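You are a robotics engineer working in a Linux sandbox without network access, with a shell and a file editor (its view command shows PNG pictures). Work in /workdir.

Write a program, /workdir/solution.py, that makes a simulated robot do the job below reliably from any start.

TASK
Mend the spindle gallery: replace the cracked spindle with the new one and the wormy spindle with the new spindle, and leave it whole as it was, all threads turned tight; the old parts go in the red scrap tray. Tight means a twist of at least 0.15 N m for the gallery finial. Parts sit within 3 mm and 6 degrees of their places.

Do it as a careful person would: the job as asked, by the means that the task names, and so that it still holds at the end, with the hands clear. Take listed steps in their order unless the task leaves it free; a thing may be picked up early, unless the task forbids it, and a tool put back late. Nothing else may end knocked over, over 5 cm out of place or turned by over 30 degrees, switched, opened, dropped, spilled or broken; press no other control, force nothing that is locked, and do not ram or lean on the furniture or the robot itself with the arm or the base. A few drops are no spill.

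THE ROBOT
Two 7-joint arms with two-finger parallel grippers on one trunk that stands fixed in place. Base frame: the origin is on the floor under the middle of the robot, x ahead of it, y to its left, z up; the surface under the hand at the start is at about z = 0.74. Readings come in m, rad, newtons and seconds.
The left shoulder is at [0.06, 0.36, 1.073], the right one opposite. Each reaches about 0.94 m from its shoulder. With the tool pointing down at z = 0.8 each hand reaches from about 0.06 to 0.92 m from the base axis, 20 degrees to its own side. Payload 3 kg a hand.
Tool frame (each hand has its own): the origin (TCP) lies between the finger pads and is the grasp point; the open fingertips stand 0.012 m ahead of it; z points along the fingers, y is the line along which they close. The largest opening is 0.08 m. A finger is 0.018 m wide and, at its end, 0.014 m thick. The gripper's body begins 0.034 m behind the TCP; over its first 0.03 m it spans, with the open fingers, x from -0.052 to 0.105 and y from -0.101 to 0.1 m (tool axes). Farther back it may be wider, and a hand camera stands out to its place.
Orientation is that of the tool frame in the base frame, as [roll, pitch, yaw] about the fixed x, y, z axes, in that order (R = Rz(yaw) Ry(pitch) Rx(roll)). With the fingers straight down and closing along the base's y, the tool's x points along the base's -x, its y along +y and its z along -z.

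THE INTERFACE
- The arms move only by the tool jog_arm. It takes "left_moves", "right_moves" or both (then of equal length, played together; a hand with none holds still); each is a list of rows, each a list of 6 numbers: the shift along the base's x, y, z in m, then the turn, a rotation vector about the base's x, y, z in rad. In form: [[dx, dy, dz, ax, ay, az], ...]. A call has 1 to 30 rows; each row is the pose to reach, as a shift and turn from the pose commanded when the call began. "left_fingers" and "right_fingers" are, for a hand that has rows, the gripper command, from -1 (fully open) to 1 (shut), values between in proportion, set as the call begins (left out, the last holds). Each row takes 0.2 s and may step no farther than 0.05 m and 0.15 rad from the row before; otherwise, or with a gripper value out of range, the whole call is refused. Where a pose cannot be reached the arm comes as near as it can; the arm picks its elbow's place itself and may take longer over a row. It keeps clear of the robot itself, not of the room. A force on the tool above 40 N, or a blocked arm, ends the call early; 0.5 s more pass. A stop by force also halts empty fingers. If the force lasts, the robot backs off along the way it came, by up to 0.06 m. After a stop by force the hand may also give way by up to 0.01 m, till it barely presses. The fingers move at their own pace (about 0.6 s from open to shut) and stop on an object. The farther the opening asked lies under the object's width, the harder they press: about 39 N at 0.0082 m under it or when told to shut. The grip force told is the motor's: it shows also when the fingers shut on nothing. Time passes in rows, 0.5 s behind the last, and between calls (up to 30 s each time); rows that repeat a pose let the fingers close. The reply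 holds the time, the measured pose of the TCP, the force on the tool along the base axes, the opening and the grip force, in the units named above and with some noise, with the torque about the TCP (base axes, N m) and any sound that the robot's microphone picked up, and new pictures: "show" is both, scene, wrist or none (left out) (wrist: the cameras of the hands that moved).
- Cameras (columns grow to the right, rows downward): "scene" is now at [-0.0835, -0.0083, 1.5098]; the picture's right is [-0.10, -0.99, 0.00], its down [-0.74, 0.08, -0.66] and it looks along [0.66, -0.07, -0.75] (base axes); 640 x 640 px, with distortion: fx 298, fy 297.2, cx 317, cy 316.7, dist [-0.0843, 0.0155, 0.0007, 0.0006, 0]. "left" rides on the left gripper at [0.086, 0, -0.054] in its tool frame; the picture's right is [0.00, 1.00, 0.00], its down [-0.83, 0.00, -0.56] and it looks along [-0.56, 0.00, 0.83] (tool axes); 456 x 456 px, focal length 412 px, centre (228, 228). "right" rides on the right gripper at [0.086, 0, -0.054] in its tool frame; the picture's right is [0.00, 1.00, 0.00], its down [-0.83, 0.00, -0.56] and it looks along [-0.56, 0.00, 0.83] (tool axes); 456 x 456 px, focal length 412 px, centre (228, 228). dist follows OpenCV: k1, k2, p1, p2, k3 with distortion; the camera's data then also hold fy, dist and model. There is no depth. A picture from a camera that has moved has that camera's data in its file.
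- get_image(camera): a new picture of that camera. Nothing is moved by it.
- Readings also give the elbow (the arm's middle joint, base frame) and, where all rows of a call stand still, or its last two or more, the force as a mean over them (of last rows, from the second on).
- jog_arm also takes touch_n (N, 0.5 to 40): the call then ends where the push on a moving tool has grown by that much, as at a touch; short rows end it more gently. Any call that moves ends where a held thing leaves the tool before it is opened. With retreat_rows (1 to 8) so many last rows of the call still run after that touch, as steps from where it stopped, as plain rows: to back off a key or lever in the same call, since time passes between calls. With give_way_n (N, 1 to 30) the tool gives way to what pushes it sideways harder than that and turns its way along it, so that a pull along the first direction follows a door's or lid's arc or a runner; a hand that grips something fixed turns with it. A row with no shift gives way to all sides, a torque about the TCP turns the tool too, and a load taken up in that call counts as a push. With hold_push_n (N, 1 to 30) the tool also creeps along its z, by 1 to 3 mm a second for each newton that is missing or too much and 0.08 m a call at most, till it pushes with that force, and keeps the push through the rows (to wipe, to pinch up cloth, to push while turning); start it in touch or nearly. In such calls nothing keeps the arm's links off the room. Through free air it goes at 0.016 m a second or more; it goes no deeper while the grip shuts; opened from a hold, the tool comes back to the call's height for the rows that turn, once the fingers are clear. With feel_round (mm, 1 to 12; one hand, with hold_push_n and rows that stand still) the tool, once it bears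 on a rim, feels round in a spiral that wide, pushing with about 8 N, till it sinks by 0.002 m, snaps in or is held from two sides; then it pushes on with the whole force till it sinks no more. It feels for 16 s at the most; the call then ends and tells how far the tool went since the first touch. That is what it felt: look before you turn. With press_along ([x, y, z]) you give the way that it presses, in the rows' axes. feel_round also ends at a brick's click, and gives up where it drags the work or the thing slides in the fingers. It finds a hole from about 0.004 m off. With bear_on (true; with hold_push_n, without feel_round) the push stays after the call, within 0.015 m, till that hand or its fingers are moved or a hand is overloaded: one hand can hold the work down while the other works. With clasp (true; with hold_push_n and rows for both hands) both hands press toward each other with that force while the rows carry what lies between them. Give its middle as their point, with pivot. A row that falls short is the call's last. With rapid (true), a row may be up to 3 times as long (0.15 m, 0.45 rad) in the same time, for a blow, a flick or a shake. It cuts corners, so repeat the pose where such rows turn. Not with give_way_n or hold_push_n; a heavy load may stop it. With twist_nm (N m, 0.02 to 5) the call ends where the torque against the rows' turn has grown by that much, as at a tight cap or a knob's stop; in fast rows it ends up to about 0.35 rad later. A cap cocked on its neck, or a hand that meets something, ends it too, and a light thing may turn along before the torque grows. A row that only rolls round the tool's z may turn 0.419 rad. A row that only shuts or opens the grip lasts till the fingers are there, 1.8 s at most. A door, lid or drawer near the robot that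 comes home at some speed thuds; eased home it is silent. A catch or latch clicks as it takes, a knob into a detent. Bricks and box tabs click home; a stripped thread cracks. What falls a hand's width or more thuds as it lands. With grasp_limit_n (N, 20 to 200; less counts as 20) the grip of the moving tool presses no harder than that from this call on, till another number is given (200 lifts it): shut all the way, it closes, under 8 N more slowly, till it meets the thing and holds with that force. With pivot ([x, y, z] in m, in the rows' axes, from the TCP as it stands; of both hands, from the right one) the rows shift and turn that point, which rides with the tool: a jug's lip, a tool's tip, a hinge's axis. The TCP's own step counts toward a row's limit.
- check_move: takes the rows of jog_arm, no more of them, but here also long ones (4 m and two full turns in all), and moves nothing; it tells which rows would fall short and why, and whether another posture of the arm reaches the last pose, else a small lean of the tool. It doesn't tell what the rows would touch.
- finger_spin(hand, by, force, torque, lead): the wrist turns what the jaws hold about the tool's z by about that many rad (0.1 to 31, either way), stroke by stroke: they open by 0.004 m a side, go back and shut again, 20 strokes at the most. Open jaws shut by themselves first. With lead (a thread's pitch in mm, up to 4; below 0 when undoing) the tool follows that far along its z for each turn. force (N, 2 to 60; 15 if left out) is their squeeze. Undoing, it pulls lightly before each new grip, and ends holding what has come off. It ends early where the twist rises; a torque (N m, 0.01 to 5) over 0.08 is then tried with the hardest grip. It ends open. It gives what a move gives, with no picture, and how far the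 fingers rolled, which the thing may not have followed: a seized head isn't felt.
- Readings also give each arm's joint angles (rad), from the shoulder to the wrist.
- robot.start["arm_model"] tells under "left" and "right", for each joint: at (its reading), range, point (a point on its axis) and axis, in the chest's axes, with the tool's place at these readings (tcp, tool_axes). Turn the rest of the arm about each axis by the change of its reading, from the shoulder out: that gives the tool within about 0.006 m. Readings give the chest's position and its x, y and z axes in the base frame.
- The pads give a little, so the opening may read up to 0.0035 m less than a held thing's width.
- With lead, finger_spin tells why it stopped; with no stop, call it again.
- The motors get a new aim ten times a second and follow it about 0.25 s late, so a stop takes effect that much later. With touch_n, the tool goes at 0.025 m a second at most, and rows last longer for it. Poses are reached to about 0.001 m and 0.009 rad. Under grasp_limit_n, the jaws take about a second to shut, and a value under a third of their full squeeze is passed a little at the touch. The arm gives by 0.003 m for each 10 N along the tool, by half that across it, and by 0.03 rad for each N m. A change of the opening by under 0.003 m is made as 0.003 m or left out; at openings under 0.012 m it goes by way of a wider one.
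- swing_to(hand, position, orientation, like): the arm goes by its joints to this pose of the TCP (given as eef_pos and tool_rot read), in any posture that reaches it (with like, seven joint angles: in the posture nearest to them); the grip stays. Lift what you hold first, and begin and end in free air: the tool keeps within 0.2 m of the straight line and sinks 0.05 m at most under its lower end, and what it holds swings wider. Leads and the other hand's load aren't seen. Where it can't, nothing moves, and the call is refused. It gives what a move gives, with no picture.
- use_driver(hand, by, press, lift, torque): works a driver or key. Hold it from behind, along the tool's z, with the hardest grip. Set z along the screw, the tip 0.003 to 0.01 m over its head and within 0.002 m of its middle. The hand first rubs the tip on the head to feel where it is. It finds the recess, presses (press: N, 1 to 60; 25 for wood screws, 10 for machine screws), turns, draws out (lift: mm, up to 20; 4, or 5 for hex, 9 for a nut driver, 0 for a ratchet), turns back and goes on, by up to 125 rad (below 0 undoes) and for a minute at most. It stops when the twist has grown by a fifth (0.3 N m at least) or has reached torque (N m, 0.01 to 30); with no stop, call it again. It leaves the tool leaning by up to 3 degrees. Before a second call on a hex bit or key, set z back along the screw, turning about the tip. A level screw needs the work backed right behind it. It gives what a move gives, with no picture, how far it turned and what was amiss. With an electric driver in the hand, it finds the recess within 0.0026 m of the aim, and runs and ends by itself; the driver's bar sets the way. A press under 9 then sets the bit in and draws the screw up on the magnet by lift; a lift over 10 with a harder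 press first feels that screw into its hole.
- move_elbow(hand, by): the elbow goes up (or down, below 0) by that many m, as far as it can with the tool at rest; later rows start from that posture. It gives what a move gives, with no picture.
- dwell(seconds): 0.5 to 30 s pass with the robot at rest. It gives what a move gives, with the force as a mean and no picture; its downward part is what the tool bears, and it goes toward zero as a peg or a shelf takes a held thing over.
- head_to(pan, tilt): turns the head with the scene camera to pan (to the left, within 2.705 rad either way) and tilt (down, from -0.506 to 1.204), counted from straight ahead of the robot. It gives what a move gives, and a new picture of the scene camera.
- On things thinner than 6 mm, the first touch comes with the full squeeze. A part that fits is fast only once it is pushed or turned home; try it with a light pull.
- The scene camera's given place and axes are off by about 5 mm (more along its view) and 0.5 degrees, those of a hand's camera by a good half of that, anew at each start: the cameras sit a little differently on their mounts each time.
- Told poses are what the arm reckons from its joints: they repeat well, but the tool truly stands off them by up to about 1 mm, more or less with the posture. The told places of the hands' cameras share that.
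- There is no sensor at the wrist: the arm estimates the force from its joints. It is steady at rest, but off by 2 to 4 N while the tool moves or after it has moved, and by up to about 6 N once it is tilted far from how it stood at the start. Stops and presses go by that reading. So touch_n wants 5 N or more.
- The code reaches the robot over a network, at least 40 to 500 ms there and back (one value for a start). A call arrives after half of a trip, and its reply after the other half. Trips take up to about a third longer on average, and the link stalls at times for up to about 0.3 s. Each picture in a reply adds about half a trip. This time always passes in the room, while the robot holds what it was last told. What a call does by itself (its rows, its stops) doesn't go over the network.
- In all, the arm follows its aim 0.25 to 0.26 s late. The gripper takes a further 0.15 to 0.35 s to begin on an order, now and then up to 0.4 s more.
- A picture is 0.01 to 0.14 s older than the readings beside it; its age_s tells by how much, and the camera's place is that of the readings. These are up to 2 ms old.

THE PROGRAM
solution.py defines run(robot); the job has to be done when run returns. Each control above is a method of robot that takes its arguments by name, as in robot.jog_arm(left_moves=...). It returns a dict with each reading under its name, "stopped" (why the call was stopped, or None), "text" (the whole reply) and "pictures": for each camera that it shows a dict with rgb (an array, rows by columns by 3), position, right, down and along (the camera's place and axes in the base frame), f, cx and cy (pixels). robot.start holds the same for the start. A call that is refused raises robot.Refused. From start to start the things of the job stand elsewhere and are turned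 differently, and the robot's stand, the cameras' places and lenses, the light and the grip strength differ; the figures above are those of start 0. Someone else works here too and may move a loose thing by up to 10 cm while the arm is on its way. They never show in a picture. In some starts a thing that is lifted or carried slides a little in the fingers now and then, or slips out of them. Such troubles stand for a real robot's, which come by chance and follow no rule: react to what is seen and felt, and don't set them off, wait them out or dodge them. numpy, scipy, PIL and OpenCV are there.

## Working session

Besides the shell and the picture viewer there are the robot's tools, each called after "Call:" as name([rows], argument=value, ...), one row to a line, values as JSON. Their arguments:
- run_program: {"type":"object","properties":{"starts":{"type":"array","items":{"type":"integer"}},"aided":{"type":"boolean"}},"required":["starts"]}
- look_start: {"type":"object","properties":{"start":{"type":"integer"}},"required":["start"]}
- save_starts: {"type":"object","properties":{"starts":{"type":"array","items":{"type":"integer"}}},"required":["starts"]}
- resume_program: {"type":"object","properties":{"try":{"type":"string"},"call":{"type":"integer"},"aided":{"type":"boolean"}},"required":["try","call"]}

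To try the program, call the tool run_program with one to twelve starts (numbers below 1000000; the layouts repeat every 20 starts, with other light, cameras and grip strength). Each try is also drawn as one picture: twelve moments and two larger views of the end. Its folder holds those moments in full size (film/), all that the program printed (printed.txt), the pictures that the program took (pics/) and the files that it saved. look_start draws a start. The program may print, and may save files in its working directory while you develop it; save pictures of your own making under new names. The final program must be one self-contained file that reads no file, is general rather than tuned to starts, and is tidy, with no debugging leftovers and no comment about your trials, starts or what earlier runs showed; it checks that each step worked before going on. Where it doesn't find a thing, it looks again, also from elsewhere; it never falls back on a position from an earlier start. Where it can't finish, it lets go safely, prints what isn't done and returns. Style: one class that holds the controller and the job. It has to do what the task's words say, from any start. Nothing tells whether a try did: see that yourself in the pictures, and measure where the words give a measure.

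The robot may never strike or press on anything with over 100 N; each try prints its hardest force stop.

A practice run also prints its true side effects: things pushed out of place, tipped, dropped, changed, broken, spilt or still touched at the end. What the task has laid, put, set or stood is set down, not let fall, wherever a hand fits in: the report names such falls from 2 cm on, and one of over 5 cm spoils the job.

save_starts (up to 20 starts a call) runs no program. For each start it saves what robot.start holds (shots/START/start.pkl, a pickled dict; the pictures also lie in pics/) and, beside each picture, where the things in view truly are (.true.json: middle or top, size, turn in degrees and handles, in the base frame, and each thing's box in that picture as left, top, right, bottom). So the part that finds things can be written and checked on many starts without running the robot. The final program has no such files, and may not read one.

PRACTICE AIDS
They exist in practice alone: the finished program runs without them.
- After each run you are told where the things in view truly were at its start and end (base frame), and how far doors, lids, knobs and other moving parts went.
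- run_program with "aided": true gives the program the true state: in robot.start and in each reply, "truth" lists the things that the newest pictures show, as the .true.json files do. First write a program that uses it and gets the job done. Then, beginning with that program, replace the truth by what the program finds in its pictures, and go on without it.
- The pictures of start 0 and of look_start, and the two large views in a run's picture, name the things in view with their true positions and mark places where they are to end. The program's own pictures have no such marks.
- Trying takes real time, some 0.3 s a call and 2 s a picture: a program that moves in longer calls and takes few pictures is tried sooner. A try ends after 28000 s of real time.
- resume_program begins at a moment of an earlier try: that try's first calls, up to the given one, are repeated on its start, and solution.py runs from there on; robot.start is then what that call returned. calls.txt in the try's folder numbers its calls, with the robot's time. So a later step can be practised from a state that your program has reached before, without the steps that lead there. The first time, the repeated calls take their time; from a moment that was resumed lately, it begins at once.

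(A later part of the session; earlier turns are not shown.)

```bash
cd /workdir && sed -n 420,800p src/b_job.py
```

```text
        taken = floor[in_sight(view, floor) & ~bare]
        runs = itertools.islice(rods(taken, 0.11, 0.012), round(len(taken) * 2 ** 2 / SPINDLE_AREA))
        self.scrap = [pose(middle, lying(way)) @ at(z=-44) for middle, way in runs]

    def seek_stand(self, hand):
        self.stand, _ = self.seek(hand, 'stand of the new spindles', stand(self.stocked), self.stand, FULL_TURN)

    def look_round(self, hand, spot):
        """Views of a spot on the table from several sides."""
        self.park(hand)
        self.set_jaws(hand, 0.08)
        self.table_views = [covered(self.look_at_table(hand, spot, 0.4, yaw * SIDE[hand], lean), self.obstacles())
                            for yaw, lean in ((-1.5, 0.0), (0.0, -0.45), (0.0, 0.1), (1.3, 0.0))]
        return self.table_views

    def rests(self, what, T):
        """Whether a thing at pose T has the table or a known thing to rest on."""
        body = place(T, skin(what.solids))
        return min(body[:, 2].min() - self.table, gaps(body, self.obstacles()).min()) < 0.02

    def find(self, hand, part):
        """Finds a part that lies loose, whichever way, near where it was last seen.

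        A spindle in the tray is scrap and does not count. One on the wooden board is told by its paler hue.
        """
        part.T, looks, taken = None, [(part.what, self.obstacles(part.what.tint), 0.6)], []
        if part.what is SPINDLE:
            standing = [(SPINDLE.solids, self.base @ at(0, y, SLOT_Z)) for y in self.filled]
            standing += [(SPINDLE.solids, self.stand @ at(0, y, STAND_Z)) for y in self.stocked]
            looks, taken = [*looks, (PALE_SPINDLE, standing, 0.74)], [(TRAY.solids, self.tray), *standing]

        def possible(points):
            return (points[:, 2] > self.table + 4 * MM) & (gaps(points, taken) > 0)

        room = (lattice(0.26, 5 * MM)[:, None] + np.arange(5, 165, 5)[:, None] * MM * UP).reshape(-1, 3)
        for spot in self.spots_round(part.last_seen, 0.2):
            views = self.look_round(hand, spot)
            for what, alike, support in looks:
                T = find_fallen(views, what, strays(views, what.tint, spot + room, alike), possible, support)
                if T is not None and self.rests(what, T):
                    if what is FINIAL and tilt(T) < 0.12:
                        T = pose(self.under(T[:3, 3], max(0.0, T[2, 3] - self.table)))
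                    part.T = part.last_seen = T
                    return
        raise RuntimeError(f'the {part.name} is not to be found')

    # ------------------------------------------------------------ loose parts

    def misfit(self, part, grip):
        """How far a grip is from one with which the part can be put in its place."""
        grip = untwisted(inverse(part.shaft) @ grip)
        lean = grip_lean(grip)
        if not part.leans:
            return max(0.0, 0.55 - abs(lean))
        crossing = grip[2, 3] + grip[0, 3] / np.tan(lean) if abs(lean) > 0.15 else part.holds[0]
        return (max(0.0, part.leans[0] - lean, lean - part.leans[1])
                + 20 * max(0.0, abs(crossing - part.holds[0]) - part.slack))

    def grips(self, hand, part, T):
        """Yields the ways to grip a part at pose T, with their cost. Jaws that close askew turn it straight."""
        shaft = T @ part.shaft
        if part is self.rail and shaft[:3, 2] @ self.base[:3, 1] * SIDE[hand] > 0:
            shaft = nudge(shaft, [0, 0, 0, np.pi, 0, 0])
        axis = shaft[:3, 2]
        yaws, leans = FULL_TURN + np.arctan2(axis[1], axis[0]), np.arange(-5, 6) * 0.15
        most_skew, most_off = 1.1 if part.what is SPINDLE else 0.2, 4 if part is self.finial else 10
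        for yaw, lean, hold, back in itertools.product(yaws, leans, part.holds, (0, 3, 6, 9, 12)):
            goal = tool_pose(place(shaft, hold * UP), yaw, lean) @ at(z=-back)
            x, y, z = axis @ goal[:3, :3]
            skew = np.arcsin(min(abs(y), 1.0))
            if skew < most_skew and back * np.hypot(x, y) < most_off:
                grip = part.shaft @ tool_pose(hold * UP, 0, np.arctan2(-x, -z)) @ at(z=-back)
                blocked = any(apart(goal, B) < 0.015 and abs(goal[:3, 1] @ B[:3, 1]) > 0.9 for B in self.blocked)
                cost = (self.misfit(part, grip) + 4 * skew + 0.4 * abs(lean) + 0.02 * back + 3 * blocked
                        + 0.05 * abs(self.roll(hand, goal)) + (10 * abs(hold) if part is self.rail else 0))
                opening = min(0.08, (part.widths.max() + 0.018 * np.sin(skew)) / np.cos(skew) + 0.011)
                yield NS(cost=cost, goal=goal, grip=grip, opening=opening)

    def plan_grip(self, hand, part, T):
        """The handiest grip on a part at pose T that has room and catches nothing else in the jaws, or None."""
        options = sorted(self.grips(hand, part, T), key=lambda option: option.cost)
        for margin, extra_cost in ((7 * MM, 0.5), (3 * MM, np.inf)):
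            for option in options:
                openings = (option.opening, part.widths[0])
                if (option.cost <= options[0].cost + extra_cost
                        and all(self.has_room(hand, option.goal, opening, margin) for opening in openings)
                        and self.can_visit(hand, option.goal)):
                    return option
        return None

    def shoves(self, part, T):
        """Yields ways to shove a part at pose T into the open.

        Each is the place of the fingertips, their shift, and whether they drag the part by its top, which is
        the last resort for one that lies close against a wall.
        """
        things, shoves, radius = self.obstacles(), [], part.widths[0] / 2
        spots = place(T @ part.shaft, np.outer(np.unique(np.linspace(part.holds.min(), part.holds.max(), 5)), UP))
        ways = [(spot, spot, turn(UP * angle) @ X * 0.01) for spot in spots for angle in FULL_TURN[::2]]
        if part is self.rail:
            first, *_, last = sorted(spots, key=lambda spot: -SIDE[self.holder] * spot[1])
            ways.append((last + 0.012 * unit(last - first), first, 0.02 * unit((first - last) * [1, 1, 0])))
        for spot, freed, step in ways:
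            low, high = (gaps(freed + np.outer(range(6), step) + z * UP, things) for z in (0.0, 0.12))
            gain = np.minimum(high, 0.14) + 0.5 * np.minimum(low, 0.042)
            gain = (gain - gain[0]) * np.cumprod(low >= min(low[0], radius) - 2 * MM)
            if gain.max() > 0.004:
                shoves.append((gain.max() * (1 if spot is freed else 4), spot, step * gain.argmax()))
        shoves.sort(key=lambda shove: -shove[0])
        for _, spot, shift in shoves:
            for lift, back in itertools.product((-6 * MM, 3 * MM, 6 * MM), (8 * MM, 13 * MM, 19 * MM)):
                yield spot - (radius + back) * unit(shift) + lift * UP, shift + (back - 0.01) * unit(shift), False
        for lift, ahead, (_, spot, shift) in itertools.product((5 * MM, 14 * MM), (0, 4 * MM, 8 * MM), shoves):
            yield spot + ahead * unit(shift) + (radius + lift) * UP, shift, True

    def plan_shove(self, hand, part, T):
        """The first of the shoves for which the hand has room, with a tool pose for the place of the fingertips."""
        tips, leans = skin(fingers(0.0), 5 * MM), (0.0, 0.15, 0.3, 0.38, 0.46, 0.54, -0.3, -0.6)
        turns = [tool_pose((0, 0, 0), yaw, lean) @ at(z=-FINGERTIP) for lean in leans for yaw in FULL_TURN]
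        turns = [raised(R, -place(R, tips)[:, 2].min()) for R in turns]
        outlines = np.vstack([place(R, skin(HAND + fingers(0.0), 0.05)) for R in turns])
        for point, shift, on_top in self.shoves(part, T):
            roomy = gaps(point + outlines, self.obstacles()).reshape(len(turns), -1).min(1) > 0
            for start in (pose(point) @ R for R in itertools.compress(turns, roomy)):
                if gaps(place(start, tips), [(part.what.solids, T)]).min() > MM and self.has_room(hand, start, 0.0):
                    share = max(itertools.takewhile(lambda k: self.has_room(hand, pose(k * shift) @ start, 0.0),
                                                    np.linspace(0.125, 1, 8)), default=0)
                    if share > 0.3 and self.can_visit(hand, start):
                        return start, share * shift, on_top
        raise RuntimeError(f'there is no getting at the {part.name} where it lies')

    def shove_clear(self, hand, part, T):
        start, shift, on_top = self.plan_shove(hand, part, T)
        self.set_jaws(hand, 0.0)
        self.travel(hand, raised(start, 0.04))
        self.come_down(hand, start, 0.012 * on_top)
        if on_top:
            self.jog(hand, pose(shift) @ self.tool(hand), 0.004, hold_push_n=6)
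        else:
            self.jog(hand, pose(shift + MM * UP) @ self.tool(hand), 0.004, touch_n=8)
        self.move(hand, raised(self.tool(hand), 0.05))

    def pick_up(self, hand, part):
        """Grips and lifts a part that lies loose, shoving it into the open first if need be."""
        for _ in range(4):
            if part.T is None:
                self.find(hand, part)
            T, part.T = part.T, None
            self.unfold(hand)
            plan = self.plan_grip(hand, part, T)
            if plan:
                break
            self.shove_clear(hand, part, T)
        else:
            raise RuntimeError(f'the {part.name} does not come into the open')
        self.set_jaws(hand, plan.opening)
        view = covered(self.look_from(hand, raised(plan.goal, 0.05)), self.obstacles())
        found = fit([view], part.what, T, np.repeat([2 * MM, 0.02], 3), 10)
        if found.support < 0.35 or found.contrast < 0.15:
            raise RuntimeError(f'the {part.name} is no longer where it was seen')
        goal = pose((place(found.T @ inverse(T), plan.goal[:3, 3]) - plan.goal[:3, 3]) * [1, 1, 0]) @ plan.goal
        touched = self.come_down(hand, goal)
        short = self.tool(hand)[2, 3] - goal[2, 3]
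        if short > 5 * MM:
            self.blocked.append(goal)
            raise RuntimeError(f'the {hand} hand does not get down to the {part.name}')
        self.settle(hand, raised(goal, short + MM if touched else 0))
        self.grasp(hand, part, plan.grip @ inverse(goal) @ self.tool(hand))
        self.move(hand, raised(self.tool(hand), 0.03), 0.005, touch_n=20)

    def hold(self, hand, part):
        """Sees to it that the hand holds the part so that it can be put in its place, changing the grip if need be."""
        for _ in range(4):
            if not self.load[hand]:
                self.pick_up(hand, part)
            if self.misfit(part, part.grip) < 0.05 and abs(part.width - part.widths[0]) < 3 * MM:
                return
            if not (part is self.finial and self.stand_finial_up(hand)):
                self.lay_aside(hand)
        raise RuntimeError(f'the {part.name} cannot be brought into a proper grip')

    def is_bare(self, points):
        """Whether the last views of the table show nothing but its even top under these points."""
        points, seen = self.under(points), False
        for view in self.table_views:
            pixels = project(view, points[in_sight(view, points)])
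            if len(pixels) > 0.8 * len(points):
                shade, seen = sample(view.rgb, pixels).sum(1), True
                if sample(view.tints['plain'], pixels).mean() < 0.9 or shade.std() > 0.2 * shade.mean():
                    return False
        return seen

    def work_spot(self):
        """The spot on the table in front of the gallery, round which parts are set down."""
        return place(self.base, np.array([-120, 0, TABLE_Z]) * MM)

    def way_to_lay(self, part, yaw):
        """How the held finial or spindle is set on the work spot in a way that it can rest, and then gripped better."""
        lean, spot = grip_lean(part.grip), self.work_spot()
        tip = np.pi / 2 if part.what is SPINDLE else FINIAL_LYING if abs(lean) > 1.0 else 0.0
        T = tool_pose(spot, yaw, np.clip(lean - np.sign(lean) * tip, -0.75, 0.42))
        body = place(T @ inverse(part.grip), skin(part.what.solids))
        T = raised(T, self.table + MM - np.vstack([body, place(T, skin(fingers(part.width + 0.013)))])[:, 2].min())
        rest = pose(self.under((T @ inverse(part.grip))[:3, 3], 0.01 if tip else 0.0),
                    turn(UP * (yaw + np.pi * (tip * lean < 0))) @ turn(Y * tip))
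        again = rest @ tool_pose(part.holds[0] * UP, 0, max(tip - 0.6, 0.0)) @ at(z=-9)
        low = np.vstack([place(T, HAND_SKIN), place(again, HAND_SKIN)])
        return NS(poses=(T, again), body=body, ground=(body[::12, None] + lattice(0.012, 0.012)).reshape(-1, 3),
                  low=low[low[:, 2] < self.table + 0.042][::4])

    def free_place(self, hand):
        """A tool pose that sets the load on bare table, if possible with room to grip it properly afterwards."""
        spot, things, shifts = self.work_spot(), self.obstacles(), lattice(0.26, 0.02)
        ahead, sideways = (shifts @ self.base[:3, :2]).T
        shifts = shifts[(np.abs(ahead) < 0.11) & (sideways * SIDE[hand] > -0.11)]
        shifts = shifts[gaps(spot + shifts, things) > 0.025]
        cost = 0.1 * np.linalg.norm(shifts, axis=1) - np.minimum(gaps(spot + shifts, things), 0.045)
        ways = [self.way_to_lay(self.load[hand], yaw)
                for yaw in sorted(FULL_TURN, key=lambda yaw: abs(self.roll(hand, tool_pose(spot, yaw))))]
        for margin, count in ((0.01, 2), (0.003, 2), (0.003, 1)):
            for shift, way in itertools.product(shifts[np.argsort(cost)], ways):
                poses, low = [pose(shift) @ T for T in way.poses[:count]], way.low + shift
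                if (gaps(way.body + shift, things).min() > margin + 0.005
                        and all(self.has_room(hand, T, 0.04, margin) for T in poses)
                        and self.is_bare(np.vstack([way.ground + shift, low[gaps(low, things) > 0.035]]))
                        and self.can_visit(hand, poses[0])):
                    return poses[0]
        raise RuntimeError(f'there is no free place for the {self.load[hand].name}')

    def beside_gallery(self, height):
        """Where the rail waits."""
        return self.base @ at(0, 550 * SIDE[self.holder], height)

    def set_down(self, hand, goal):
        """Lowers the load until it meets its support, which it does at about the goal, and lets go."""
        if not self.come_down(hand, raised(goal, 0.015), 0.035):
            raise RuntimeError(f'the {self.load[hand].name} did not meet its support')
        self.release(hand)

    def lay_aside(self, hand):
        """Sets the load down on the table. A rail that is held on edge is then tipped over on to its face."""
        part = self.load[hand]
        goal = self.beside_gallery(TABLE_Z + 7) @ part.grip if part is self.rail else self.free_place(hand)
        self.travel(hand, raised(goal, 0.04))
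        self.set_down(hand, goal)
        if part is self.rail and part.width < part.widths[0]:
            self.set_jaws(hand, 0.08)
            self.move(hand, pose(self.under(self.tool(hand)[:3, 3], 0.036), goal[:3, :3]))
            self.jog(hand, self.tool(hand) @ at(y=55), 0.005, touch_n=10)
        self.move(hand, raised(self.tool(hand), 0.05), 0.015)

    def stand_finial_up(self, hand):
        """Stands a finial that is held from the side on the rail, where the hand can lean. Tells whether it did."""
        grip, lean = self.finial.grip, grip_lean(self.finial.grip)
        if not (self.rail.home and 0.7 < abs(lean) < 2.05):
            return False
        most = max(1.25, abs(lean) - 0.5)
        for y, yaw in itertools.product((77, -77), (0.0, 0.15, -0.15)):
            spot = self.base @ at(0, y * SIDE[hand], FINIAL_Z + 7)
            yaw += heading(spot) + np.pi * (lean < 0)
            goal = tool_pose(spot[:3, 3], yaw, np.clip(lean, -most, most))
            goal[:3, 3] += spot[:3, 3] - (goal @ inverse(grip))[:3, 3]
            over = tool_pose(goal[:3, 3] + 0.05 * UP, yaw)
            if self.has_room(hand, raised(goal, 0.008), 0.04) and self.can_visit(hand, over, goal):
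                self.travel(hand, over)
                self.move(hand, raised(goal, 0.04), 0.025)
                self.set_down(hand, goal)
                self.move(hand, raised(self.tool(hand), 0.06), 0.015)
                self.move(hand, raised(over, 0.02))
                return True
        return False

    # ------------------------------------------------------------ getting to know the place

    def survey(self):
        """Finds the gallery, the stand and the tray with the head camera, and shares out the work."""
        for hand in SIDE:
            self.park(hand)
        for pan, tilt_down in ((0.0, 0.8), (0.4, 0.9), (-0.4, 0.9), (0.0, 0.6)):
            self.call('head_to', pan=pan, tilt=tilt_down)
            view = self.look('scene')
            ahead = pose([0.65, pan, TABLE_HEIGHT]) @ at(z=-TABLE_Z)
            found = locate(view, gallery(), ahead, 0.45, np.linspace(-1.4, 1.4, 17))
            if found.support > 0.5 and found.contrast > 0.35:
                break
        else:
            raise RuntimeError('the gallery is not to be found')
        self.base = found.T
        around = pose(place(self.base, UP * TABLE_Z * MM))
        self.stand = locate(view, stand(), around, 0.4, HALF_TURN, avoid=[(BOARD, self.base)]).T
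        self.tray = locate(view, TRAY, around, 0.45, HALF_TURN, avoid=[(BOARD, self.base)]).T
        hands = sorted(SIDE, key=lambda hand: SIDE[hand] * (self.stand[1, 3] - self.base[1, 3]))
        if not self.in_reach(hands[0], self.base @ at(z=FINIAL_Z + 60) @ self.FINIAL_GRIP):
            hands.reverse()
        self.holder, self.fitter = hands
        self.rail.shaft = pose(R=np.array([-UP, X * SIDE[self.holder], -Y * SIDE[self.holder]]).T)

    def feel_height(self, hand):
        """How high the gallery stands, from a touch on its rail with the fingertips."""
        self.set_jaws(hand, 0.012)
        spot = self.base @ tool_pose(np.array([0, 77 * SIDE[hand], FINIAL_Z + FINGERTIP]) * MM)
        self.travel(hand, raised(spot, 0.012))
        if not self.jog(hand, raised(spot, -0.009), 0.001, touch_n=6):
            raise RuntimeError(f'the {hand} hand does not feel the rail')
        height = self.tool(hand)[2, 3] - (FINIAL_Z + FINGERTIP) * MM
        self.move(hand, raised(self.tool(hand), 0.04))
        self.set_jaws(hand, 0.08)
        return height

    def calibrate(self, hand, poses):
        """Finds how the hand's camera sits on its mount, from views of the gallery at these tool poses."""
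        for yaw in (0.0, 0.3, -0.3):
            overview = self.look_at_gallery(hand, (0, 0, 80), 0.42, yaw, 0.2)
            found = locate(overview, self.gallery(), self.base, 0.06, (-0.08, 0, 0.08))
            if found.support > 0.35 and found.contrast > 0.25:
                break
        else:
            raise RuntimeError(f'the {hand} hand does not see the gallery')
        self.base = found.T
        views = [overview] + [self.look_from(hand, self.base @ T) for T in poses]
        rough = fit([tinted(view, 'teal') for view in views], self.gallery(), self.base,
                    [8 * MM, 8 * MM, 3 * MM, 0.002, 0.002, 0.02], 30, mount=self.mount[hand])
        self.base = upright(rough.T)
        self.base[2, 3] = self.feel_height(hand)
        found = max((fit(views, self.gallery(), self.base, [3 * MM, 3 * MM, 0.05 * MM, 0.002, 0.002, 0.01], reach,
                         mount=rough.mount) for reach in (8, 14)), key=lambda f: f.support)
        if found.support < 0.6:
            raise RuntimeError(f'the views of the {hand} hand do not agree')
        self.mount[hand], self.base = found.mount, upright(found.T)
        self.table = self.base[2, 3] + TABLE_Z * MM
        for view in views:
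            view.eye = nudge(view.told, found.mount)
        return views

    def rate_spindles(self, hand, yaw=0.0):
        """For each slot, the blemishes of its spindle and whether that stands in its place."""
        rating = {}
        for y in (-77, 77):
            view = self.look_at_gallery(hand, (0, y, 68), 0.25, yaw, 0.5)
            base = self.measure_base([view])
            view = covered(view, self.obstacles('teal'))
            for slot in (slot for slot in SLOTS if slot * y > 0):
                seat = base @ at(0, slot, SLOT_Z)
                found = fit([view], SPINDLE, seat, [MM, MM, 2 * MM, 0.03, 0.03, 0])
                rating[slot] = blemishes(view, seat)
                rating[slot].seated = found.support > 0.4 and apart(found.T, seat) < 4 * MM
        return rating

    def examine(self):
        """Readies the hand that changes the spindles, and finds the slots of the cracked and the wormy one."""
        hand = self.fitter
        self.calibrate(hand, [viewpoint(np.array(point) * MM, distance, yaw * SIDE[hand], lean)
                              for point, distance, yaw, lean in (((0, 0, 110), 0.22, 1.0, -0.2),
                                                                 ((0, 0, 110), 0.22, -1.0, 0.0),
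                                                                 ((0, 50, 90), 0.2, 0.0, 0.6),
                                                                 ((0, -50, 90), 0.2, 0.0, 0.6))])
        worst = {slot: NS(share=0.0, length=0.0) for slot in SLOTS}
        for yaw in (0.0, 0.5, -0.5):
            for slot, seen in self.rate_spindles(hand, yaw).items():
                worst[slot] = max(worst[slot], seen, key=lambda b: b.share)
            order = sorted(SLOTS, key=lambda slot: -worst[slot].share)
            if worst[order[1]].share > 0.015 + 2 * worst[order[2]].share:
                break
        else:
            raise RuntimeError('the damaged spindles cannot be told from the sound ones')
        self.seek_stand(hand)
        self.park(hand)
        return sorted(order[:2], key=lambda slot: -worst[slot].length)

    def round_poses(self, hand, T):
        """Tool poses over T, a quarter turn apart, across the range of the wrist."""
        middle = self.bearing(hand, T) - SIDE[hand] * np.pi / 4
        return [tool_pose(T[:3, 3], middle + SIDE[hand] * k * np.pi / 2) for k in (1.5, 0.5, -0.5, -1.5)]

    def prepare(self):
        """Readies the hand that takes the gallery apart, and looks over the table for a place for the finial."""
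        hand = self.holder
        over = self.round_poses(hand, self.base @ at(z=FINIAL_Z + 75))
        self.calibrate(hand, [viewpoint(UP * 0.09, 0.24, lean=0.5)] + [inverse(self.base) @ T for T in over])
        self.seek_tray(hand)
        self.look_round(hand, self.work_spot())
```

```bash
cd /workdir && sed -n '800,$p' src/b_job.py
```

```text
        self.look_round(hand, self.work_spot())

    # ------------------------------------------------------------ the finial

    def track_finial(self):
        """Looks for a finial that has got away; it may be on its stud after all."""
        finial = self.finial
        if not finial.home and not self.load[self.holder] and finial.T is None:
            self.find(self.holder, finial)
            off = finial.T[:3, 3] - self.stud[:3, 3]
            if np.hypot(*off[:2]) < 8 * MM and off[2] > -0.01 and tilt(finial.T) < 0.25:
                finial.home, finial.T = True, None

    def look_over_middle(self):
        """Views of the middle of the gallery from all round."""
        hand = self.holder
        self.set_jaws(hand, 0.05)
        return [self.look_from(hand, T) for T in self.round_poses(hand, self.base @ at(z=FINIAL_Z + 55))]

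    def hover_over_finial(self):
        """Measures where the finial stands on its stud, and stays above it."""
        hand = self.holder
        self.park(hand)
        views = self.look_over_middle()
        seat = upright(self.measure_base(views) @ at(z=FINIAL_Z))
        found = max((fit(views, FINIAL, raised(seat, z * MM), [2 * MM, 2 * MM, MM, 0, 0, 0]) for z in (0, 3, 6)),
                    key=merit)
        self.stud = raised(found.T, seat[2, 3] - found.T[2, 3])
        if found.support < 0.35 or found.contrast < 0.3:
            self.finial.home, self.finial.last_seen, self.stud = False, seat, seat
            raise RuntimeError('the finial is not to be seen on its stud')
        self.set_jaws(hand, 0.04)
        self.travel(hand, self.round_poses(hand, raised(self.stud, 0.05))[2])

    def centre_on_finial(self):
        """Brings the open jaws round the finial on its stud, and returns how high it stands over the rail."""
        hand, view = self.holder, self.look(self.holder)
        found = max((fit([view], FINIAL, raised(self.stud, z * MM), [0.5 * MM, 0.5 * MM, 2 * MM, 0.01, 0.01, 0])
                     for z in (0, 2, 4, 6)), key=merit)
        if found.support < 0.35 or found.contrast < 0.3:
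            self.set_jaws(hand, 0.04)
            raise RuntimeError('the finial is not where it was measured')
        height = found.T[2, 3] - self.stud[2, 3]
        centre = self.stud[:3, 3] + UP * np.clip(height + 12.5 * MM, 14 * MM, 19 * MM)
        goal = tool_pose(centre, tool_yaw(self.tool(hand)))
        if apart(goal, self.tool(hand)) > 0.01:
            self.move(hand, goal, 0.01, touch_n=10)
        self.settle(hand, goal)
        return height

    def unscrew_finial(self):
        self.hover_over_finial()
        before = -np.inf
        for _ in range(10):
            height = self.centre_on_finial()
            if height > 4.5 * MM and height - before < 1.2 * MM and self.draw_finial_off():
                return
            before = height
            stopped = self.call('finger_spin', hand=self.holder, by=-31, force=30, torque=0.6, lead=-1.0)
            if 'come off' in (stopped or '') and self.draw_finial_off():
                return
        raise RuntimeError('the finial does not come off')

    def lift_finial(self):
        """Lifts the held finial a little and tells whether the gallery stayed behind; if not, sets it down again."""
        hand, start = self.holder, self.tool(self.holder)
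        caught = self.jog(hand, raised(start, 0.007), 0.002, touch_n=20)
        view, seat = self.past_load(hand, self.look(hand)), self.base @ at(z=RAIL_Z)
        rail = max((fit([view], RAIL, raised(seat, z), [1.5 * MM, 1.5 * MM, MM, 0.002, 0.002, 0.006], 10)
                    for z in (0, 0.005)), key=lambda f: f.support)
        if not caught and rail.support > 0.4 and rail.T[2, 3] - seat[2, 3] < 3 * MM:
            self.move(hand, raised(start, 0.02), 0.005, touch_n=10)
            return True
        self.jog(hand, raised(start, -0.01), 0.0015, touch_n=6)
        return False

    def draw_finial_off(self):
        self.grasp(self.holder, self.finial, self.FINIAL_GRIP)
        if self.lift_finial():
            return True
        self.release(self.holder)
        self.finial.home = True
        return False

    def remove_finial(self):
        self.track_finial()
        if self.finial.home:
            self.unscrew_finial()
        self.hold(self.holder, self.finial)
        self.lay_aside(self.holder)
        self.finial.T = pose(self.under(self.finial.last_seen[:3, 3]))

    def measure_stud(self):
        """Measures from all round where the finial has to sit, and sees that the rail lies in its place."""
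        views = self.look_over_middle()
        base = self.measure_base(views)
        rail = fit(views, RAIL, base @ at(z=RAIL_Z), [MM, MM, 3 * MM, 0.02, 0.02, 0.005], 10)
        if rail.support < 0.4 or apart(rail.T, base @ at(z=RAIL_Z)) > 2.5 * MM:
            self.rail.home = False
            raise RuntimeError('the rail does not lie in its place')
        found = fit(views, thing('gold', [STUD], screens=rail_shapes(RAIL_Z)[0]), base, [MM, MM, 0.2 * MM, 0, 0, 0], 4)
        self.stud = upright(found.T @ at(z=FINIAL_Z))

    def start_finial(self):
        """Sets the finial on top of its stud. The touch tells how far it has slid down, the picture the rest."""
        hand, finial = self.holder, self.finial
        top = raised(self.stud, STUD_LENGTH * MM)
        for _ in range(4):
            self.hold(hand, finial)
            self.travel(hand, raised(top, 0.025) @ finial.grip)
            self.settle(hand, raised(top, 0.008) @ finial.grip)
            for _ in range(2):
                touched = self.jog(hand, raised(self.tool(hand), -0.014), 0.0015, touch_n=5)
                if not touched or self.held(hand)[2, 3] < top[2, 3] + 0.3 * MM:
                    break
            view, tool = self.look(hand), self.tool(hand)
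            resting = raised(self.held(hand), top[2, 3] - self.held(hand)[2, 3])
            rough = fit([tinted(view, 'gold')], FINIAL, resting, [4 * MM, 0.3 * MM, 0.1 * MM, 0, 0.05, 0], 24, tool)
            found = fit([view], FINIAL, rough.T, [2 * MM, 0.3 * MM, 0.1 * MM, 0, 0.03, 0], 4, tool)
            seen = touched and found.contrast > 0.3
            if seen:
                finial.grip = inverse(found.T) @ tool
            if (seen and apart(found.T, top) < 4 * MM and tilt(found.T) < 0.08) or not self.lift_finial():
                self.load[hand], finial.home = None, True
                return
        raise RuntimeError('the finial does not come to sit on its stud')

    def turn_finial_hard(self, hand):
        """A short stroke with a firm grip, whose slipping limits the twist. Tells whether the finial resisted it."""
        middle = self.bearing(hand, self.tool(hand)) - SIDE[hand] * np.pi / 4
        centre, yaw = self.tool(hand)[:3, 3], middle + np.clip(self.roll(hand, self.tool(hand)), -1.0, 1.5)
        for lead in (0.4, 0.2):
            self.move(hand, tool_pose(centre, yaw + lead))
        self.set_jaws(hand, 0.0, grasp_limit_n=32)
        resisted = self.jog(hand, tool_pose(centre, yaw - 0.2), twist_nm=self.TIGHT_TWIST, turn_step=0.03)
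        self.jog(hand, tool_pose(centre, tool_yaw(self.tool(hand)) - 0.45))
        self.set_jaws(hand, 0.04)
        return bool(resisted)

    def refit_finial(self):
        hand, was_down = self.holder, False
        self.track_finial()
        if self.finial.home:
            self.hover_over_finial()
            self.centre_on_finial()
        else:
            self.seek_tray(hand)
            self.start_finial()
        for _ in range(9):
            stopped = self.call('finger_spin', hand=hand, by=31, force=15, torque=0.3, lead=1.0)
            down = self.centre_on_finial() < 2.2 * MM
            if down and (stopped or was_down) and self.turn_finial_hard(hand):
                self.move(hand, raised(self.tool(hand), 0.05))
                return
            was_down = down
        raise RuntimeError('the finial does not turn tight')

    # ------------------------------------------------------------ the rail

    def remove_rail(self):
        """Takes the rail off and holds it low beside the gallery, with the elbow up and out of the other arm's way.

        If the rail slips out there, it may lie till it is needed.
        """
        hand, rail = self.holder, self.rail
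        if rail.home:
            grip = rail.shaft @ tool_pose(lean=np.pi / 2) @ at(z=-3)
            self.park(hand)
            self.set_jaws(hand, 0.05)
            view = self.look_from(hand, self.base @ at(z=RAIL_Z + 45) @ grip)
            found = fit([view], RAIL, self.base @ at(z=RAIL_Z), [1.5 * MM, 1.5 * MM, 0.5 * MM, 0, 0, 0.005])
            if found.support < 0.45:
                raise RuntimeError('the rail is not to be seen on the gallery')
            self.move(hand, found.T @ grip, 0.01, touch_n=10)
            self.settle(hand, found.T @ grip)
            self.grasp(hand, rail, grip)
            self.move(hand, raised(self.tool(hand), 0.03), 0.005, touch_n=15)
        elif not self.load[hand] and apart(rail.last_seen, self.beside_gallery(RAIL_Z)) < 0.13:
            return
        self.hold(hand, rail)
        self.travel(hand, self.beside_gallery(RAIL_Z) @ rail.grip, strict=False)
        self.jog(hand, self.beside_gallery(TABLE_Z + 45) @ rail.grip, 0.01, touch_n=8)
        for _ in range(2):
            self.call('move_elbow', hand=hand, by=0.1)

    def lower_rail(self):
        """Threads the rail on its pins, and lets go just short of its seat so that the arm does not jam it."""
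        hand, rail = self.holder, self.rail
        self.hold(hand, rail)
        for x, y in self.NUDGES:
            views = []
            for back in (45, 0):
                self.travel(hand, self.base @ at(-back, 0, RAIL_Z + 48) @ rail.grip, strict=False)
                views.append(self.look_past_load(hand))
            seat = self.measure_base(views) @ at(x, y, RAIL_Z)
            self.settle(hand, raised(seat, 0.024) @ rail.grip)
            self.jog(hand, raised(self.tool(hand), seat[2, 3] + 2 * MM - self.held(hand)[2, 3]), 0.003, touch_n=8)
            if self.held(hand)[2, 3] - seat[2, 3] < 4.5 * MM:
                self.release(hand)
                rail.home = True
                self.move(hand, raised(self.tool(hand), 0.05))
                return
            self.move(hand, raised(seat, 0.04) @ rail.grip, 0.01)
        raise RuntimeError('the rail does not go down over its pins')

    def refit_rail(self):
        if not self.rail.home:
            self.lower_rail()
        self.measure_stud()

    # ------------------------------------------------------------ the spindles

    def stance(self, stops, grips):
        """One of the grips on an upright spindle, turned round it if need be, that serves at all the stops.

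        The first that serves is taken, but a later one if the step keeps failing.
        """
        serving, tips = [], skin(fingers(0.02), 3 * MM)
        for yaw, grip in itertools.product((0.0, 0.12, -0.12, 0.3, -0.3, 0.6, -0.6), grips):
            grip = pose(R=turn(UP * yaw)) @ grip
            if (all(gaps(place(T @ grip, HAND_SKIN), self.obstacles()).min() > 2 * MM
                    and gaps(place(T @ grip, tips), self.obstacles('teal')).min() > 0 for T in stops)
                    and self.can_visit(self.fitter, *(T @ grip for T in stops))):
                serving.append(grip)
                if len(serving) >= self.setbacks:
                    break
        if not serving:
            raise RuntimeError('the hand has no room at the spindle, or does not reach it')
        return serving[-1]

    def draw_spindle(self, part, T, stop, leans):
        """Grips the spindle that stands at pose T by its upper collar, ready to take it to the stop."""
        hand = self.fitter
        self.park(hand)
        grip = self.stance([T, stop], [tool_pose(part.holds[0] * UP, 0, lean) for lean in leans])
        self.set_jaws(hand, 0.034)
        view = self.look_from(hand, raised(T @ grip @ at(z=-35), 0.015))
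        found = locate(view, SPINDLE, T, 0.006, spread=(2 * MM, 2 * MM, 0.5 * MM, 0.01, 0.01, 0))
        if found.support < 0.4:
            raise RuntimeError(f'the {part.name} is not to be seen in its place')
        goal = pose(place(found.T, grip[:3, 3]), T[:3, :3] @ grip[:3, :3])
        self.move(hand, goal, 0.01, touch_n=10)
        self.settle(hand, goal)
        self.grasp(hand, part, grip)

    def porch(self, slot):
        """Where a spindle is carried in front of its slot, clear of the gallery."""
        return self.base @ at(-100, 0.7 * slot, SLOT_Z + 26)

    def tray_pose(self, hand):
        """The tool pose that lays the held spindle in the tray, as level as may be and with its foot on the floor."""
        grip, axis = self.load[hand].grip, np.linspace(-11, 102, 8)[:, None] * UP * MM
        others = [(SPINDLE.solids, T) for T in self.scrap]
        for tip in min(abs(grip_lean(grip)) + 0.55, np.pi / 2) - np.arange(4) * 0.15:
            level, options = at(x=-43) @ pose(R=turn(Y * tip) @ turn(-UP * np.arctan2(grip[1, 2], grip[0, 2]))), []
            level = raised(level, max(9.5 * MM, -place(level @ grip, skin(fingers(0.032)))[:, 2].min()))
            for yaw, x, y in itertools.product(FULL_TURN, (-26, -13, 0, 13, 26), (-40, -20, 0, 20, 40)):
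                rest = at(x, y, TRAY_FLOOR) @ pose(R=turn(UP * yaw)) @ level
                margin = (TRAY.solids[0].high - 3 * MM - np.abs(place(rest, axis)))[:, :2].min()
                T = self.tray @ rest @ grip
                if margin > 0.015 and self.in_reach(hand, T) and self.in_reach(hand, raised(T, 0.17)):
                    room = gaps(self.under(place(self.tray @ rest, axis), 0.014), others).min()
                    rolled = abs(self.roll(hand, T) - self.roll(hand, self.tool(hand)))
                    clear, way_up = self.clearance(raised(T, 0.004), 0.032), self.arm_gap(hand, raised(T, 0.14))
                    if clear > 3 * MM:
                        options.append((min(margin, 0.025) + 2 * min(room, 0.016) + 5 * min(clear, 0.008)
                                        + 0.6 * min(way_up, ARM_ROOM) - 0.004 * rolled, T))
            for _, T in sorted(options, key=lambda option: -option[0])[:40]:
                if self.can_visit(hand, T):
                    return T
        raise RuntimeError('the tray is out of reach')

    def lay_in_tray(self):
        hand = self.fitter
        self.measure_load(hand, self.look(hand))
        goal = self.tray_pose(hand)
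        self.travel(hand, raised(goal, 0.05))
        self.come_down(hand, goal)
        view = covered(self.past_load(hand, self.look(hand)), [([box((32, 32), (-20, 108))], T) for T in self.scrap])
        floor = place(self.held(hand), np.outer([-11, 20, 50, 80], UP * MM))[:, None] + lattice(0.012, 0.004)
        floor = self.under(floor.reshape(-1, 3), TRAY_FLOOR * MM)
        pixels = project(view, floor[in_sight(view, floor)])
        if apart(self.tool(hand), goal) > 0.022 or sample(view.tints['plain'], pixels).sum() > 0.1 * len(pixels):
            raise RuntimeError('the tray is no longer where it was seen')
        self.release(hand)
        self.move(hand, raised(self.tool(hand), 0.05), 0.015)

    def scrap_spindle(self, part, slot):
        hand = self.fitter
        self.seek_tray(hand)
        if part.home:
            self.seek_stand(hand)
            self.draw_spindle(part, self.base @ at(0, slot, SLOT_Z), self.porch(slot), (0.7, 0.55, 0.3))
            self.filled.remove(slot)
            self.move(hand, raised(self.tool(hand), 0.02), 0.005, touch_n=30)
            self.travel(hand, self.porch(slot) @ part.grip)
        for _ in range(3):
            if self.load[hand]:
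                self.lay_in_tray()
                self.seek_tray(hand)
            if len(self.scrap) > self.scrapped:
                self.scrapped += 1
                return
            self.pick_up(hand, part)
        raise RuntimeError(f'the {part.name} does not stay in the tray')

    def insert_spindle(self, slot):
        hand, over = self.fitter, self.base @ at(0, slot, SLOT_Z + 26)
        part = self.load[hand]
        part.grip = self.stance([self.porch(slot), over, self.base @ at(0, slot, SLOT_Z)], [untwisted(part.grip)])
        for T in (self.porch(slot), over):
            self.travel(hand, T @ part.grip)
        for x, y in self.NUDGES:
            for height in (18, 14):
                hole = place(self.measure_base([self.look_past_load(hand)]), np.array([x, slot + y, SLOT_Z]) * MM)
                seat = pose(hole, turn(UP * (tool_yaw(self.tool(hand)) - tool_yaw(part.grip))))
                self.settle(hand, raised(seat, height * MM) @ part.grip, place(inverse(part.grip), -11 * MM * UP))
            self.jog(hand, raised(self.tool(hand), -0.017), 0.002, touch_n=5)
            if self.held(hand)[2, 3] - hole[2] < 4 * MM:
                self.release(hand)
                self.filled.append(slot)
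                self.move(hand, raised(self.tool(hand) @ at(z=-35), 0.015), 0.015)
                return
            self.move(hand, raised(self.tool(hand), 0.008))
        raise RuntimeError(f'the {part.name} does not go into its hole')

    def fit_spindle(self, part, slot):
        hand = self.fitter
        if part.home:
            self.park(hand)
            self.seek_stand(hand)
            hole = min(self.stocked, key=lambda y: apart(self.stand @ at(0, y), self.porch(slot)))
            T = pose(place(self.stand, np.array([0, hole, STAND_Z]) * MM), self.base[:3, :3])
            self.draw_spindle(part, T, self.base @ at(0, slot, SLOT_Z), (0.4, 0.55, 0.25))
            self.stocked.remove(hole)
            self.move(hand, raised(self.tool(hand), 0.02), 0.005, touch_n=30)
        if slot not in self.filled:
            self.hold(hand, part)
            self.insert_spindle(slot)

    def check_spindles(self):
        """Sees that a spindle stands in each slot, and puts back any that does not."""
        hand = self.fitter
        self.set_jaws(hand, 0.08)
        for slot, seen in self.rate_spindles(hand).items():
            if not seen.seated and not self.rate_spindles(hand, 0.4)[slot].seated:
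                part = make_spindle('spindle')
                part.home, part.last_seen = False, self.base @ at(0, slot, SLOT_Z)
                self.filled = [other for other in self.filled if other != slot]
                self.persist(hand, self.fit_spindle, part, slot)
        self.park(hand)

    # ------------------------------------------------------------ the job

    def persist(self, hand, step, *arguments):
        """Does a step; after a setback, gets the hand clear and takes the step up again."""
        for attempt in range(8):
            self.setbacks = attempt
            try:
                if attempt and hand:
                    wound_up = self.wound_up()
                    self.jog(hand, raised(self.tool(hand), 0.03), 0.01, touch_n=20)
                    if wound_up:
                        self.park(hand)
                return step(*arguments)
            except (RuntimeError, ValueError, self.robot.Refused) as setback:
                print(f'Setback: {setback}.')
        raise RuntimeError('too many setbacks in one step')

    def replace_spindle(self, old, slot):
        try:
            self.persist(self.fitter, self.scrap_spindle, old, slot)
            self.undone.remove(f'the {old.name} is not in the tray')
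        except RuntimeError:
            if old.home or self.load[self.fitter]:
                raise
        self.persist(self.fitter, self.fit_spindle, make_spindle('new spindle'), slot)
        self.undone.remove(f'the {old.name} is not replaced')

    def inspect(self):
        """A last look at the mended gallery."""
        self.set_jaws(self.holder, 0.08)
        for slot, seen in self.rate_spindles(self.holder).items():
            if not seen.seated or seen.share > 0.02:
                self.undone.append(f'the spindle {slot} mm from the middle does not look sound')
        self.park(self.holder)

    def mend(self):
        self.persist(None, self.survey)
        slots = self.persist(self.fitter, self.examine)
        self.persist(self.holder, self.prepare)
        self.undone.append('the finial is not tight')
        self.persist(self.holder, self.remove_finial)
        self.undone.append('the top rail is not back on')
        self.persist(self.holder, self.remove_rail)
        for old, slot in zip(self.old, slots):
            self.replace_spindle(old, slot)
        self.persist(self.fitter, self.check_spindles)
        self.persist(self.holder, self.refit_rail)
        self.undone.remove('the top rail is not back on')
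        self.persist(self.holder, self.refit_finial)
        self.undone.remove('the finial is not tight')
        self.persist(self.holder, self.inspect)

    def let_go(self):
        """Sets down what the hands hold, if need be right where they are, and gets them clear."""
        for hand in SIDE:
            with suppress(RuntimeError, self.robot.Refused):
                if self.load[hand]:
                    self.lay_aside(hand)
            with suppress(RuntimeError, self.robot.Refused):
                if self.load[hand]:
                    self.come_down(hand, raised(self.tool(hand), self.table + 0.015 - self.tool(hand)[2, 3]))
                    self.release(hand)
            with suppress(RuntimeError, self.robot.Refused):
                self.set_jaws(hand, 0.05)
                self.park(hand)

    def run(self):
        try:
            self.mend()
        except Exception as trouble:
            print(f'Giving up: {trouble}.')
            self.let_go()
        print('Not done: ' + '; '.join(self.undone) + '.' if self.undone else 'The gallery is mended.')


def run(robot):
    GalleryMender(robot).run()
```

```bash
cd /workdir && ls runs/047_start204 runs/047_start204/pics | head -80; sed -n 1,5p runs/047_start204/calls.txt | cut -c1-300; cat dev/sh.sh; cat dev/build.sh; cat dev/hooks.py
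```

```text
runs/047_start204:
calls.txt
film
film.png
pics
printed.txt
solution.py

runs/047_start204/pics:
000_left.json
000_left.png
000_right.json
000_right.png
000_scene.json
000_scene.png
006_scene.json
006_scene.png
007_scene.json
007_scene.png
010_left.json
010_left.png
012_left.json
012_left.png
015_left.json
015_left.png
018_left.json
018_left.png
023_left.json
023_left.png
037_left.json
037_left.png
042_left.json
042_left.png
046_left.json
046_left.png
050_right.json
050_right.png
053_right.json
053_right.png
055_right.json
055_right.png
058_right.json
058_right.png
060_right.json
060_right.png
063_right.json
063_right.png
076_right.json
076_right.png
082_right.json
082_right.png
085_right.json
085_right.png
087_right.json
087_right.png
089_right.json
089_right.png
097_right.json
097_right.png
101_right.json
101_right.png
106_right.json
106_right.png
110_right.json
110_right.png
116_right.json
116_right.png
124_right.json
124_right.png
128_right.json
128_right.png
137_right.json
137_right.png
153_right.json
153_right.png
168_right.json
168_right.png
170_right.json
170_right.png
172_right.json
1 1.8 s jog_arm
2 3.6 s swing_to
3 5.8 s jog_arm
4 7.3 s swing_to
5 8.5 s head_to
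#!/bin/bash
# sh.sh run from to [keep]
sed -n "$2,$3p" runs/*$1/log.txt | python3 -c "
import sys,re
for l in sys.stdin:
    l=l.rstrip()
    if ' pic ' in l:
        a,_,b=l.partition('|'); l=a+'|'+';'.join(x for x in b.split(';') if re.search(sys.argv[1],x))
    l=re.sub(r' q \[.*?\]','',l); l=re.sub(r'(?<![0-9])0\.','.',l).replace('  ',' ').replace('jog_ ','').replace(\"'\",'').replace('the force on the tool changed by as much as was asked; the commanded pose now lies on the','touch')
    print(l[:${5:-200}])
" "${4:-finial}"
#!/bin/bash
cd /workdir
cat src/a_vision.py src/b_job.py > solution.py
[ "$1" = final ] || cat dev/hooks.py >> solution.py
for f in "${@:2}"; do cat $f >> solution.py; done
python3 -m py_compile solution.py && wc -l solution.py; rm -rf __pycache__; date


# ================================================================ DEV HOOKS (not in the final program)
import functools, pickle, sys, traceback
np.set_printoptions(precision=4, suppress=True, linewidth=250)
LOG = open('log.txt', 'w')
STATE = NS(job=None, calls=0, truth=None, depth=0, drop=None, pics=[])
def log(*a): print(' ' * STATE.depth, *a, file=LOG, flush=True)
def _short(v):
    if isinstance(v, np.ndarray) and v.shape == (4, 4): return '<%s h%.1f t%.1f>' % (v[:3, 3].round(4), np.degrees(heading(v)), np.degrees(tilt(v)))
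    if isinstance(v, NS) and hasattr(v, 'support'): return '%s s%.2f c%.2f' % (_short(v.T), v.support, v.contrast)
    if isinstance(v, NS): return getattr(v, 'name', getattr(v, 'tint', 'ns'))
    if isinstance(v, (list, tuple)) and len(v) and isinstance(v[0], (NS, np.ndarray)): return '[%d]' % len(v)
    if isinstance(v, float): return '%.4f' % v
    return str(v)[:150]
def _truth(keys=('finial', 'rail', 'spindle', 'base', 'red scrap')):
    return '; '.join('%s %s y%d t%d' % (o['name'].replace('gallery ', '').replace('spindle', 'sp'), o['centre'], o['yaw'], o['tilt']) for o in STATE.truth or []
                     if 'centre' in o and any(k in o['name'] for k in keys) and 'leaflet' not in o['name'])
def _drop(robot, kw):
    """practice only: lets the held part go once it has been carried STATE.drop[name] metres"""
    hand = 'left' if 'left_moves' in kw else 'right'
    part = STATE.job.load[hand]
    if not part or hand + '_fingers' in kw: return None
    left = STATE.drop(part)
    if left is None: return None
    rows = np.array(kw[hand + '_moves']); way = np.cumsum(np.linalg.norm(np.diff(np.vstack([np.zeros(6), rows])[:, :3], axis=0), axis=1))
    if way[-1] < left[0]: left[0] -= way[-1]; return None
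    k = int(np.searchsorted(way, left[0])); left[0] = np.inf
    job = STATE.job; start = job.tool(hand)
    poses = [pose(start[:3, 3] + r[:3], turn(r[3:]) @ start[:3, :3]) for r in rows]
    k = max(0, k - 1)
    if k: job.now = robot.jog_arm(**job.rows(hand, poses[:k])); STATE.calls += 1
    log('DROP', part.name, _short(job.held(hand)))
    job.now = robot.jog_arm(**job.rows(hand, poses[k:k + 4]), **{hand + '_fingers': float(1 - (part.width + 0.012) / 0.04)}); STATE.calls += 2
    r = robot.jog_arm(**{hand + '_moves': [[0.0] * 6] * 4}); r = robot.jog_arm(**{hand + '_moves': [[0.0] * 6], hand + '_fingers': 1.0}); STATE.calls += 1; r['stopped'] = 'the held thing left the tool'
    return r
class _Robot:
    def __init__(self, robot): self._r = robot; self.start = robot.start; self.Refused = robot.Refused
    def __getattr__(self, name):
        def f(**kw):
            r = _drop(self._r, kw) if name == 'jog_arm' and STATE.drop else None
            if r is None: r = getattr(self._r, name)(**kw); STATE.calls += 1
            if name == 'get_image': STATE.pics.append(r['pictures'][kw['camera']])
            if name == 'get_image':
                STATE.truth = r.get('truth'); log('  #%d pic %s | %s' % (STATE.calls, kw['camera'], _truth()))
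            elif name == 'check_move':
                if 'every row is in reach' not in r['text']: log('  #%d check' % STATE.calls, r['text'][:200])
            elif 'time' in r:
                h = kw.get('hand') or ('left' if 'left_moves' in kw else 'right')
                extra = {k: v for k, v in kw.items() if not k.endswith('_moves') and k != 'hand'}
                more = [l for l in r['text'].split('\n') if not l.startswith(('left_', 'right_', 'chest', 'head', 'time')) and 'joints allow' not in l]
                log('  #%d %.1fs %s %s n%d %s ->' % (STATE.calls, r['time'], name[:4], h[0], len(kw.get(h + '_moves', [])), extra or ''), r[h + '_eef_pos'], r[h + '_tool_rot'], 'F', r[h + '_ft_force'], 'Tz', r[h + '_torque'][2], 'o', r[h + '_opening'], r[h + '_gripper_force'], 'q', np.round(r[h + '_joint angles'], 1).tolist(), *(['!!'] + more if more else []))
            return r
        return f
def _wrap(fn, name, skip=0):
    @functools.wraps(fn)
    def f(*a, **k):
        if skip: log('> %s' % name, *[_short(v) for v in a[skip:]])
        STATE.depth += 1
        try: r = fn(*a, **k)
        except RuntimeError as e:
            if not getattr(e, 'seen', 0): log('XX', name, e); e.seen = 1
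            raise
        finally: STATE.depth -= 1
        if name == 'measure_load':
            p = a[0].load[a[1]]; log('< load', _short(a[0].held(a[1])), 'tcp in part', p.grip[:3, 3], 'lean %.3f' % np.arctan2(p.grip[0, 2], -p.grip[2, 2]))
        elif name == 'calibrate': log('< mount', a[0].mount[a[1]], _short(a[0].base))
        elif name == 'rate_spindles': log('<', {k: '%.3f/%.0f/%s' % (b.share, b.length * 1e3, b.seated) for k, b in r.items()})
        elif name == 'seek_tray': log('< scrap', [_short(T @ at(z=44)) for T in a[0].scrap])
        elif name == 'seek': log('< seek', _short(r[0]))
        elif name == 'find': log('< find', _short(a[2].T))
        elif name == 'plan_grip' and r: log('< plan', _short(r.goal), 'cost %.2f lean %.2f open %.3f' % (r.cost, grip_lean(inverse(a[2].shaft) @ r.grip), r.opening), r.grip[:3, 3])
        elif r is not None: log('< %s' % name, _short(r))
        return r
    return f
_QUIET = {'grips', 'persist', 'can_visit', 'path', 'rows', 'route', 'call', 'tool', 'opening', 'held', 'bearing', 'roll', 'in_reach', 'jog', 'move', 'settle', 'travel', 'set_jaws', 'check_loads', 'fell_short', 'wound_up', 'arm_gap', 'look_at_table', 'rests', 'has_room', 'is_bare', 'misfit', 'spots_round', 'shoves', 'way_to_lay', 'work_spot', 'in_tray', 'beside_gallery', 'mend', 'look_past_load', 'look', 'look_from', 'look_at_gallery', 'gallery', 'obstacles', 'clearance', 'past_load', 'round_poses', 'best_pose', 'run', 'middle_yaw', 'model', 'hang', 'porch', 'under'}
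for _n, _f in list(vars(GalleryMender).items()):
    if callable(_f) and not _n.startswith('_') and _n not in _QUIET: setattr(GalleryMender, _n, _wrap(_f, _n, 1))
_mend = GalleryMender.mend
def mend(self):
    try: _mend(self)
    except Exception:
        log(traceback.format_exc()); raise
GalleryMender.mend = mend
locate = _wrap(locate, 'locate')
_fit = fit
def fit(views, what, T, *a, **k):
    r = _fit(views, what, T, *a, **k)
    if sys._getframe(1).f_code.co_name != 'locate': log('   fit', what.tint, _short(r))
    return r
def run(robot):
    STATE.job = GalleryMender(_Robot(robot))
    try: STATE.job.run()
    except Exception as e:
        log(traceback.format_exc()); print('CRASH', repr(e)[:200])
```

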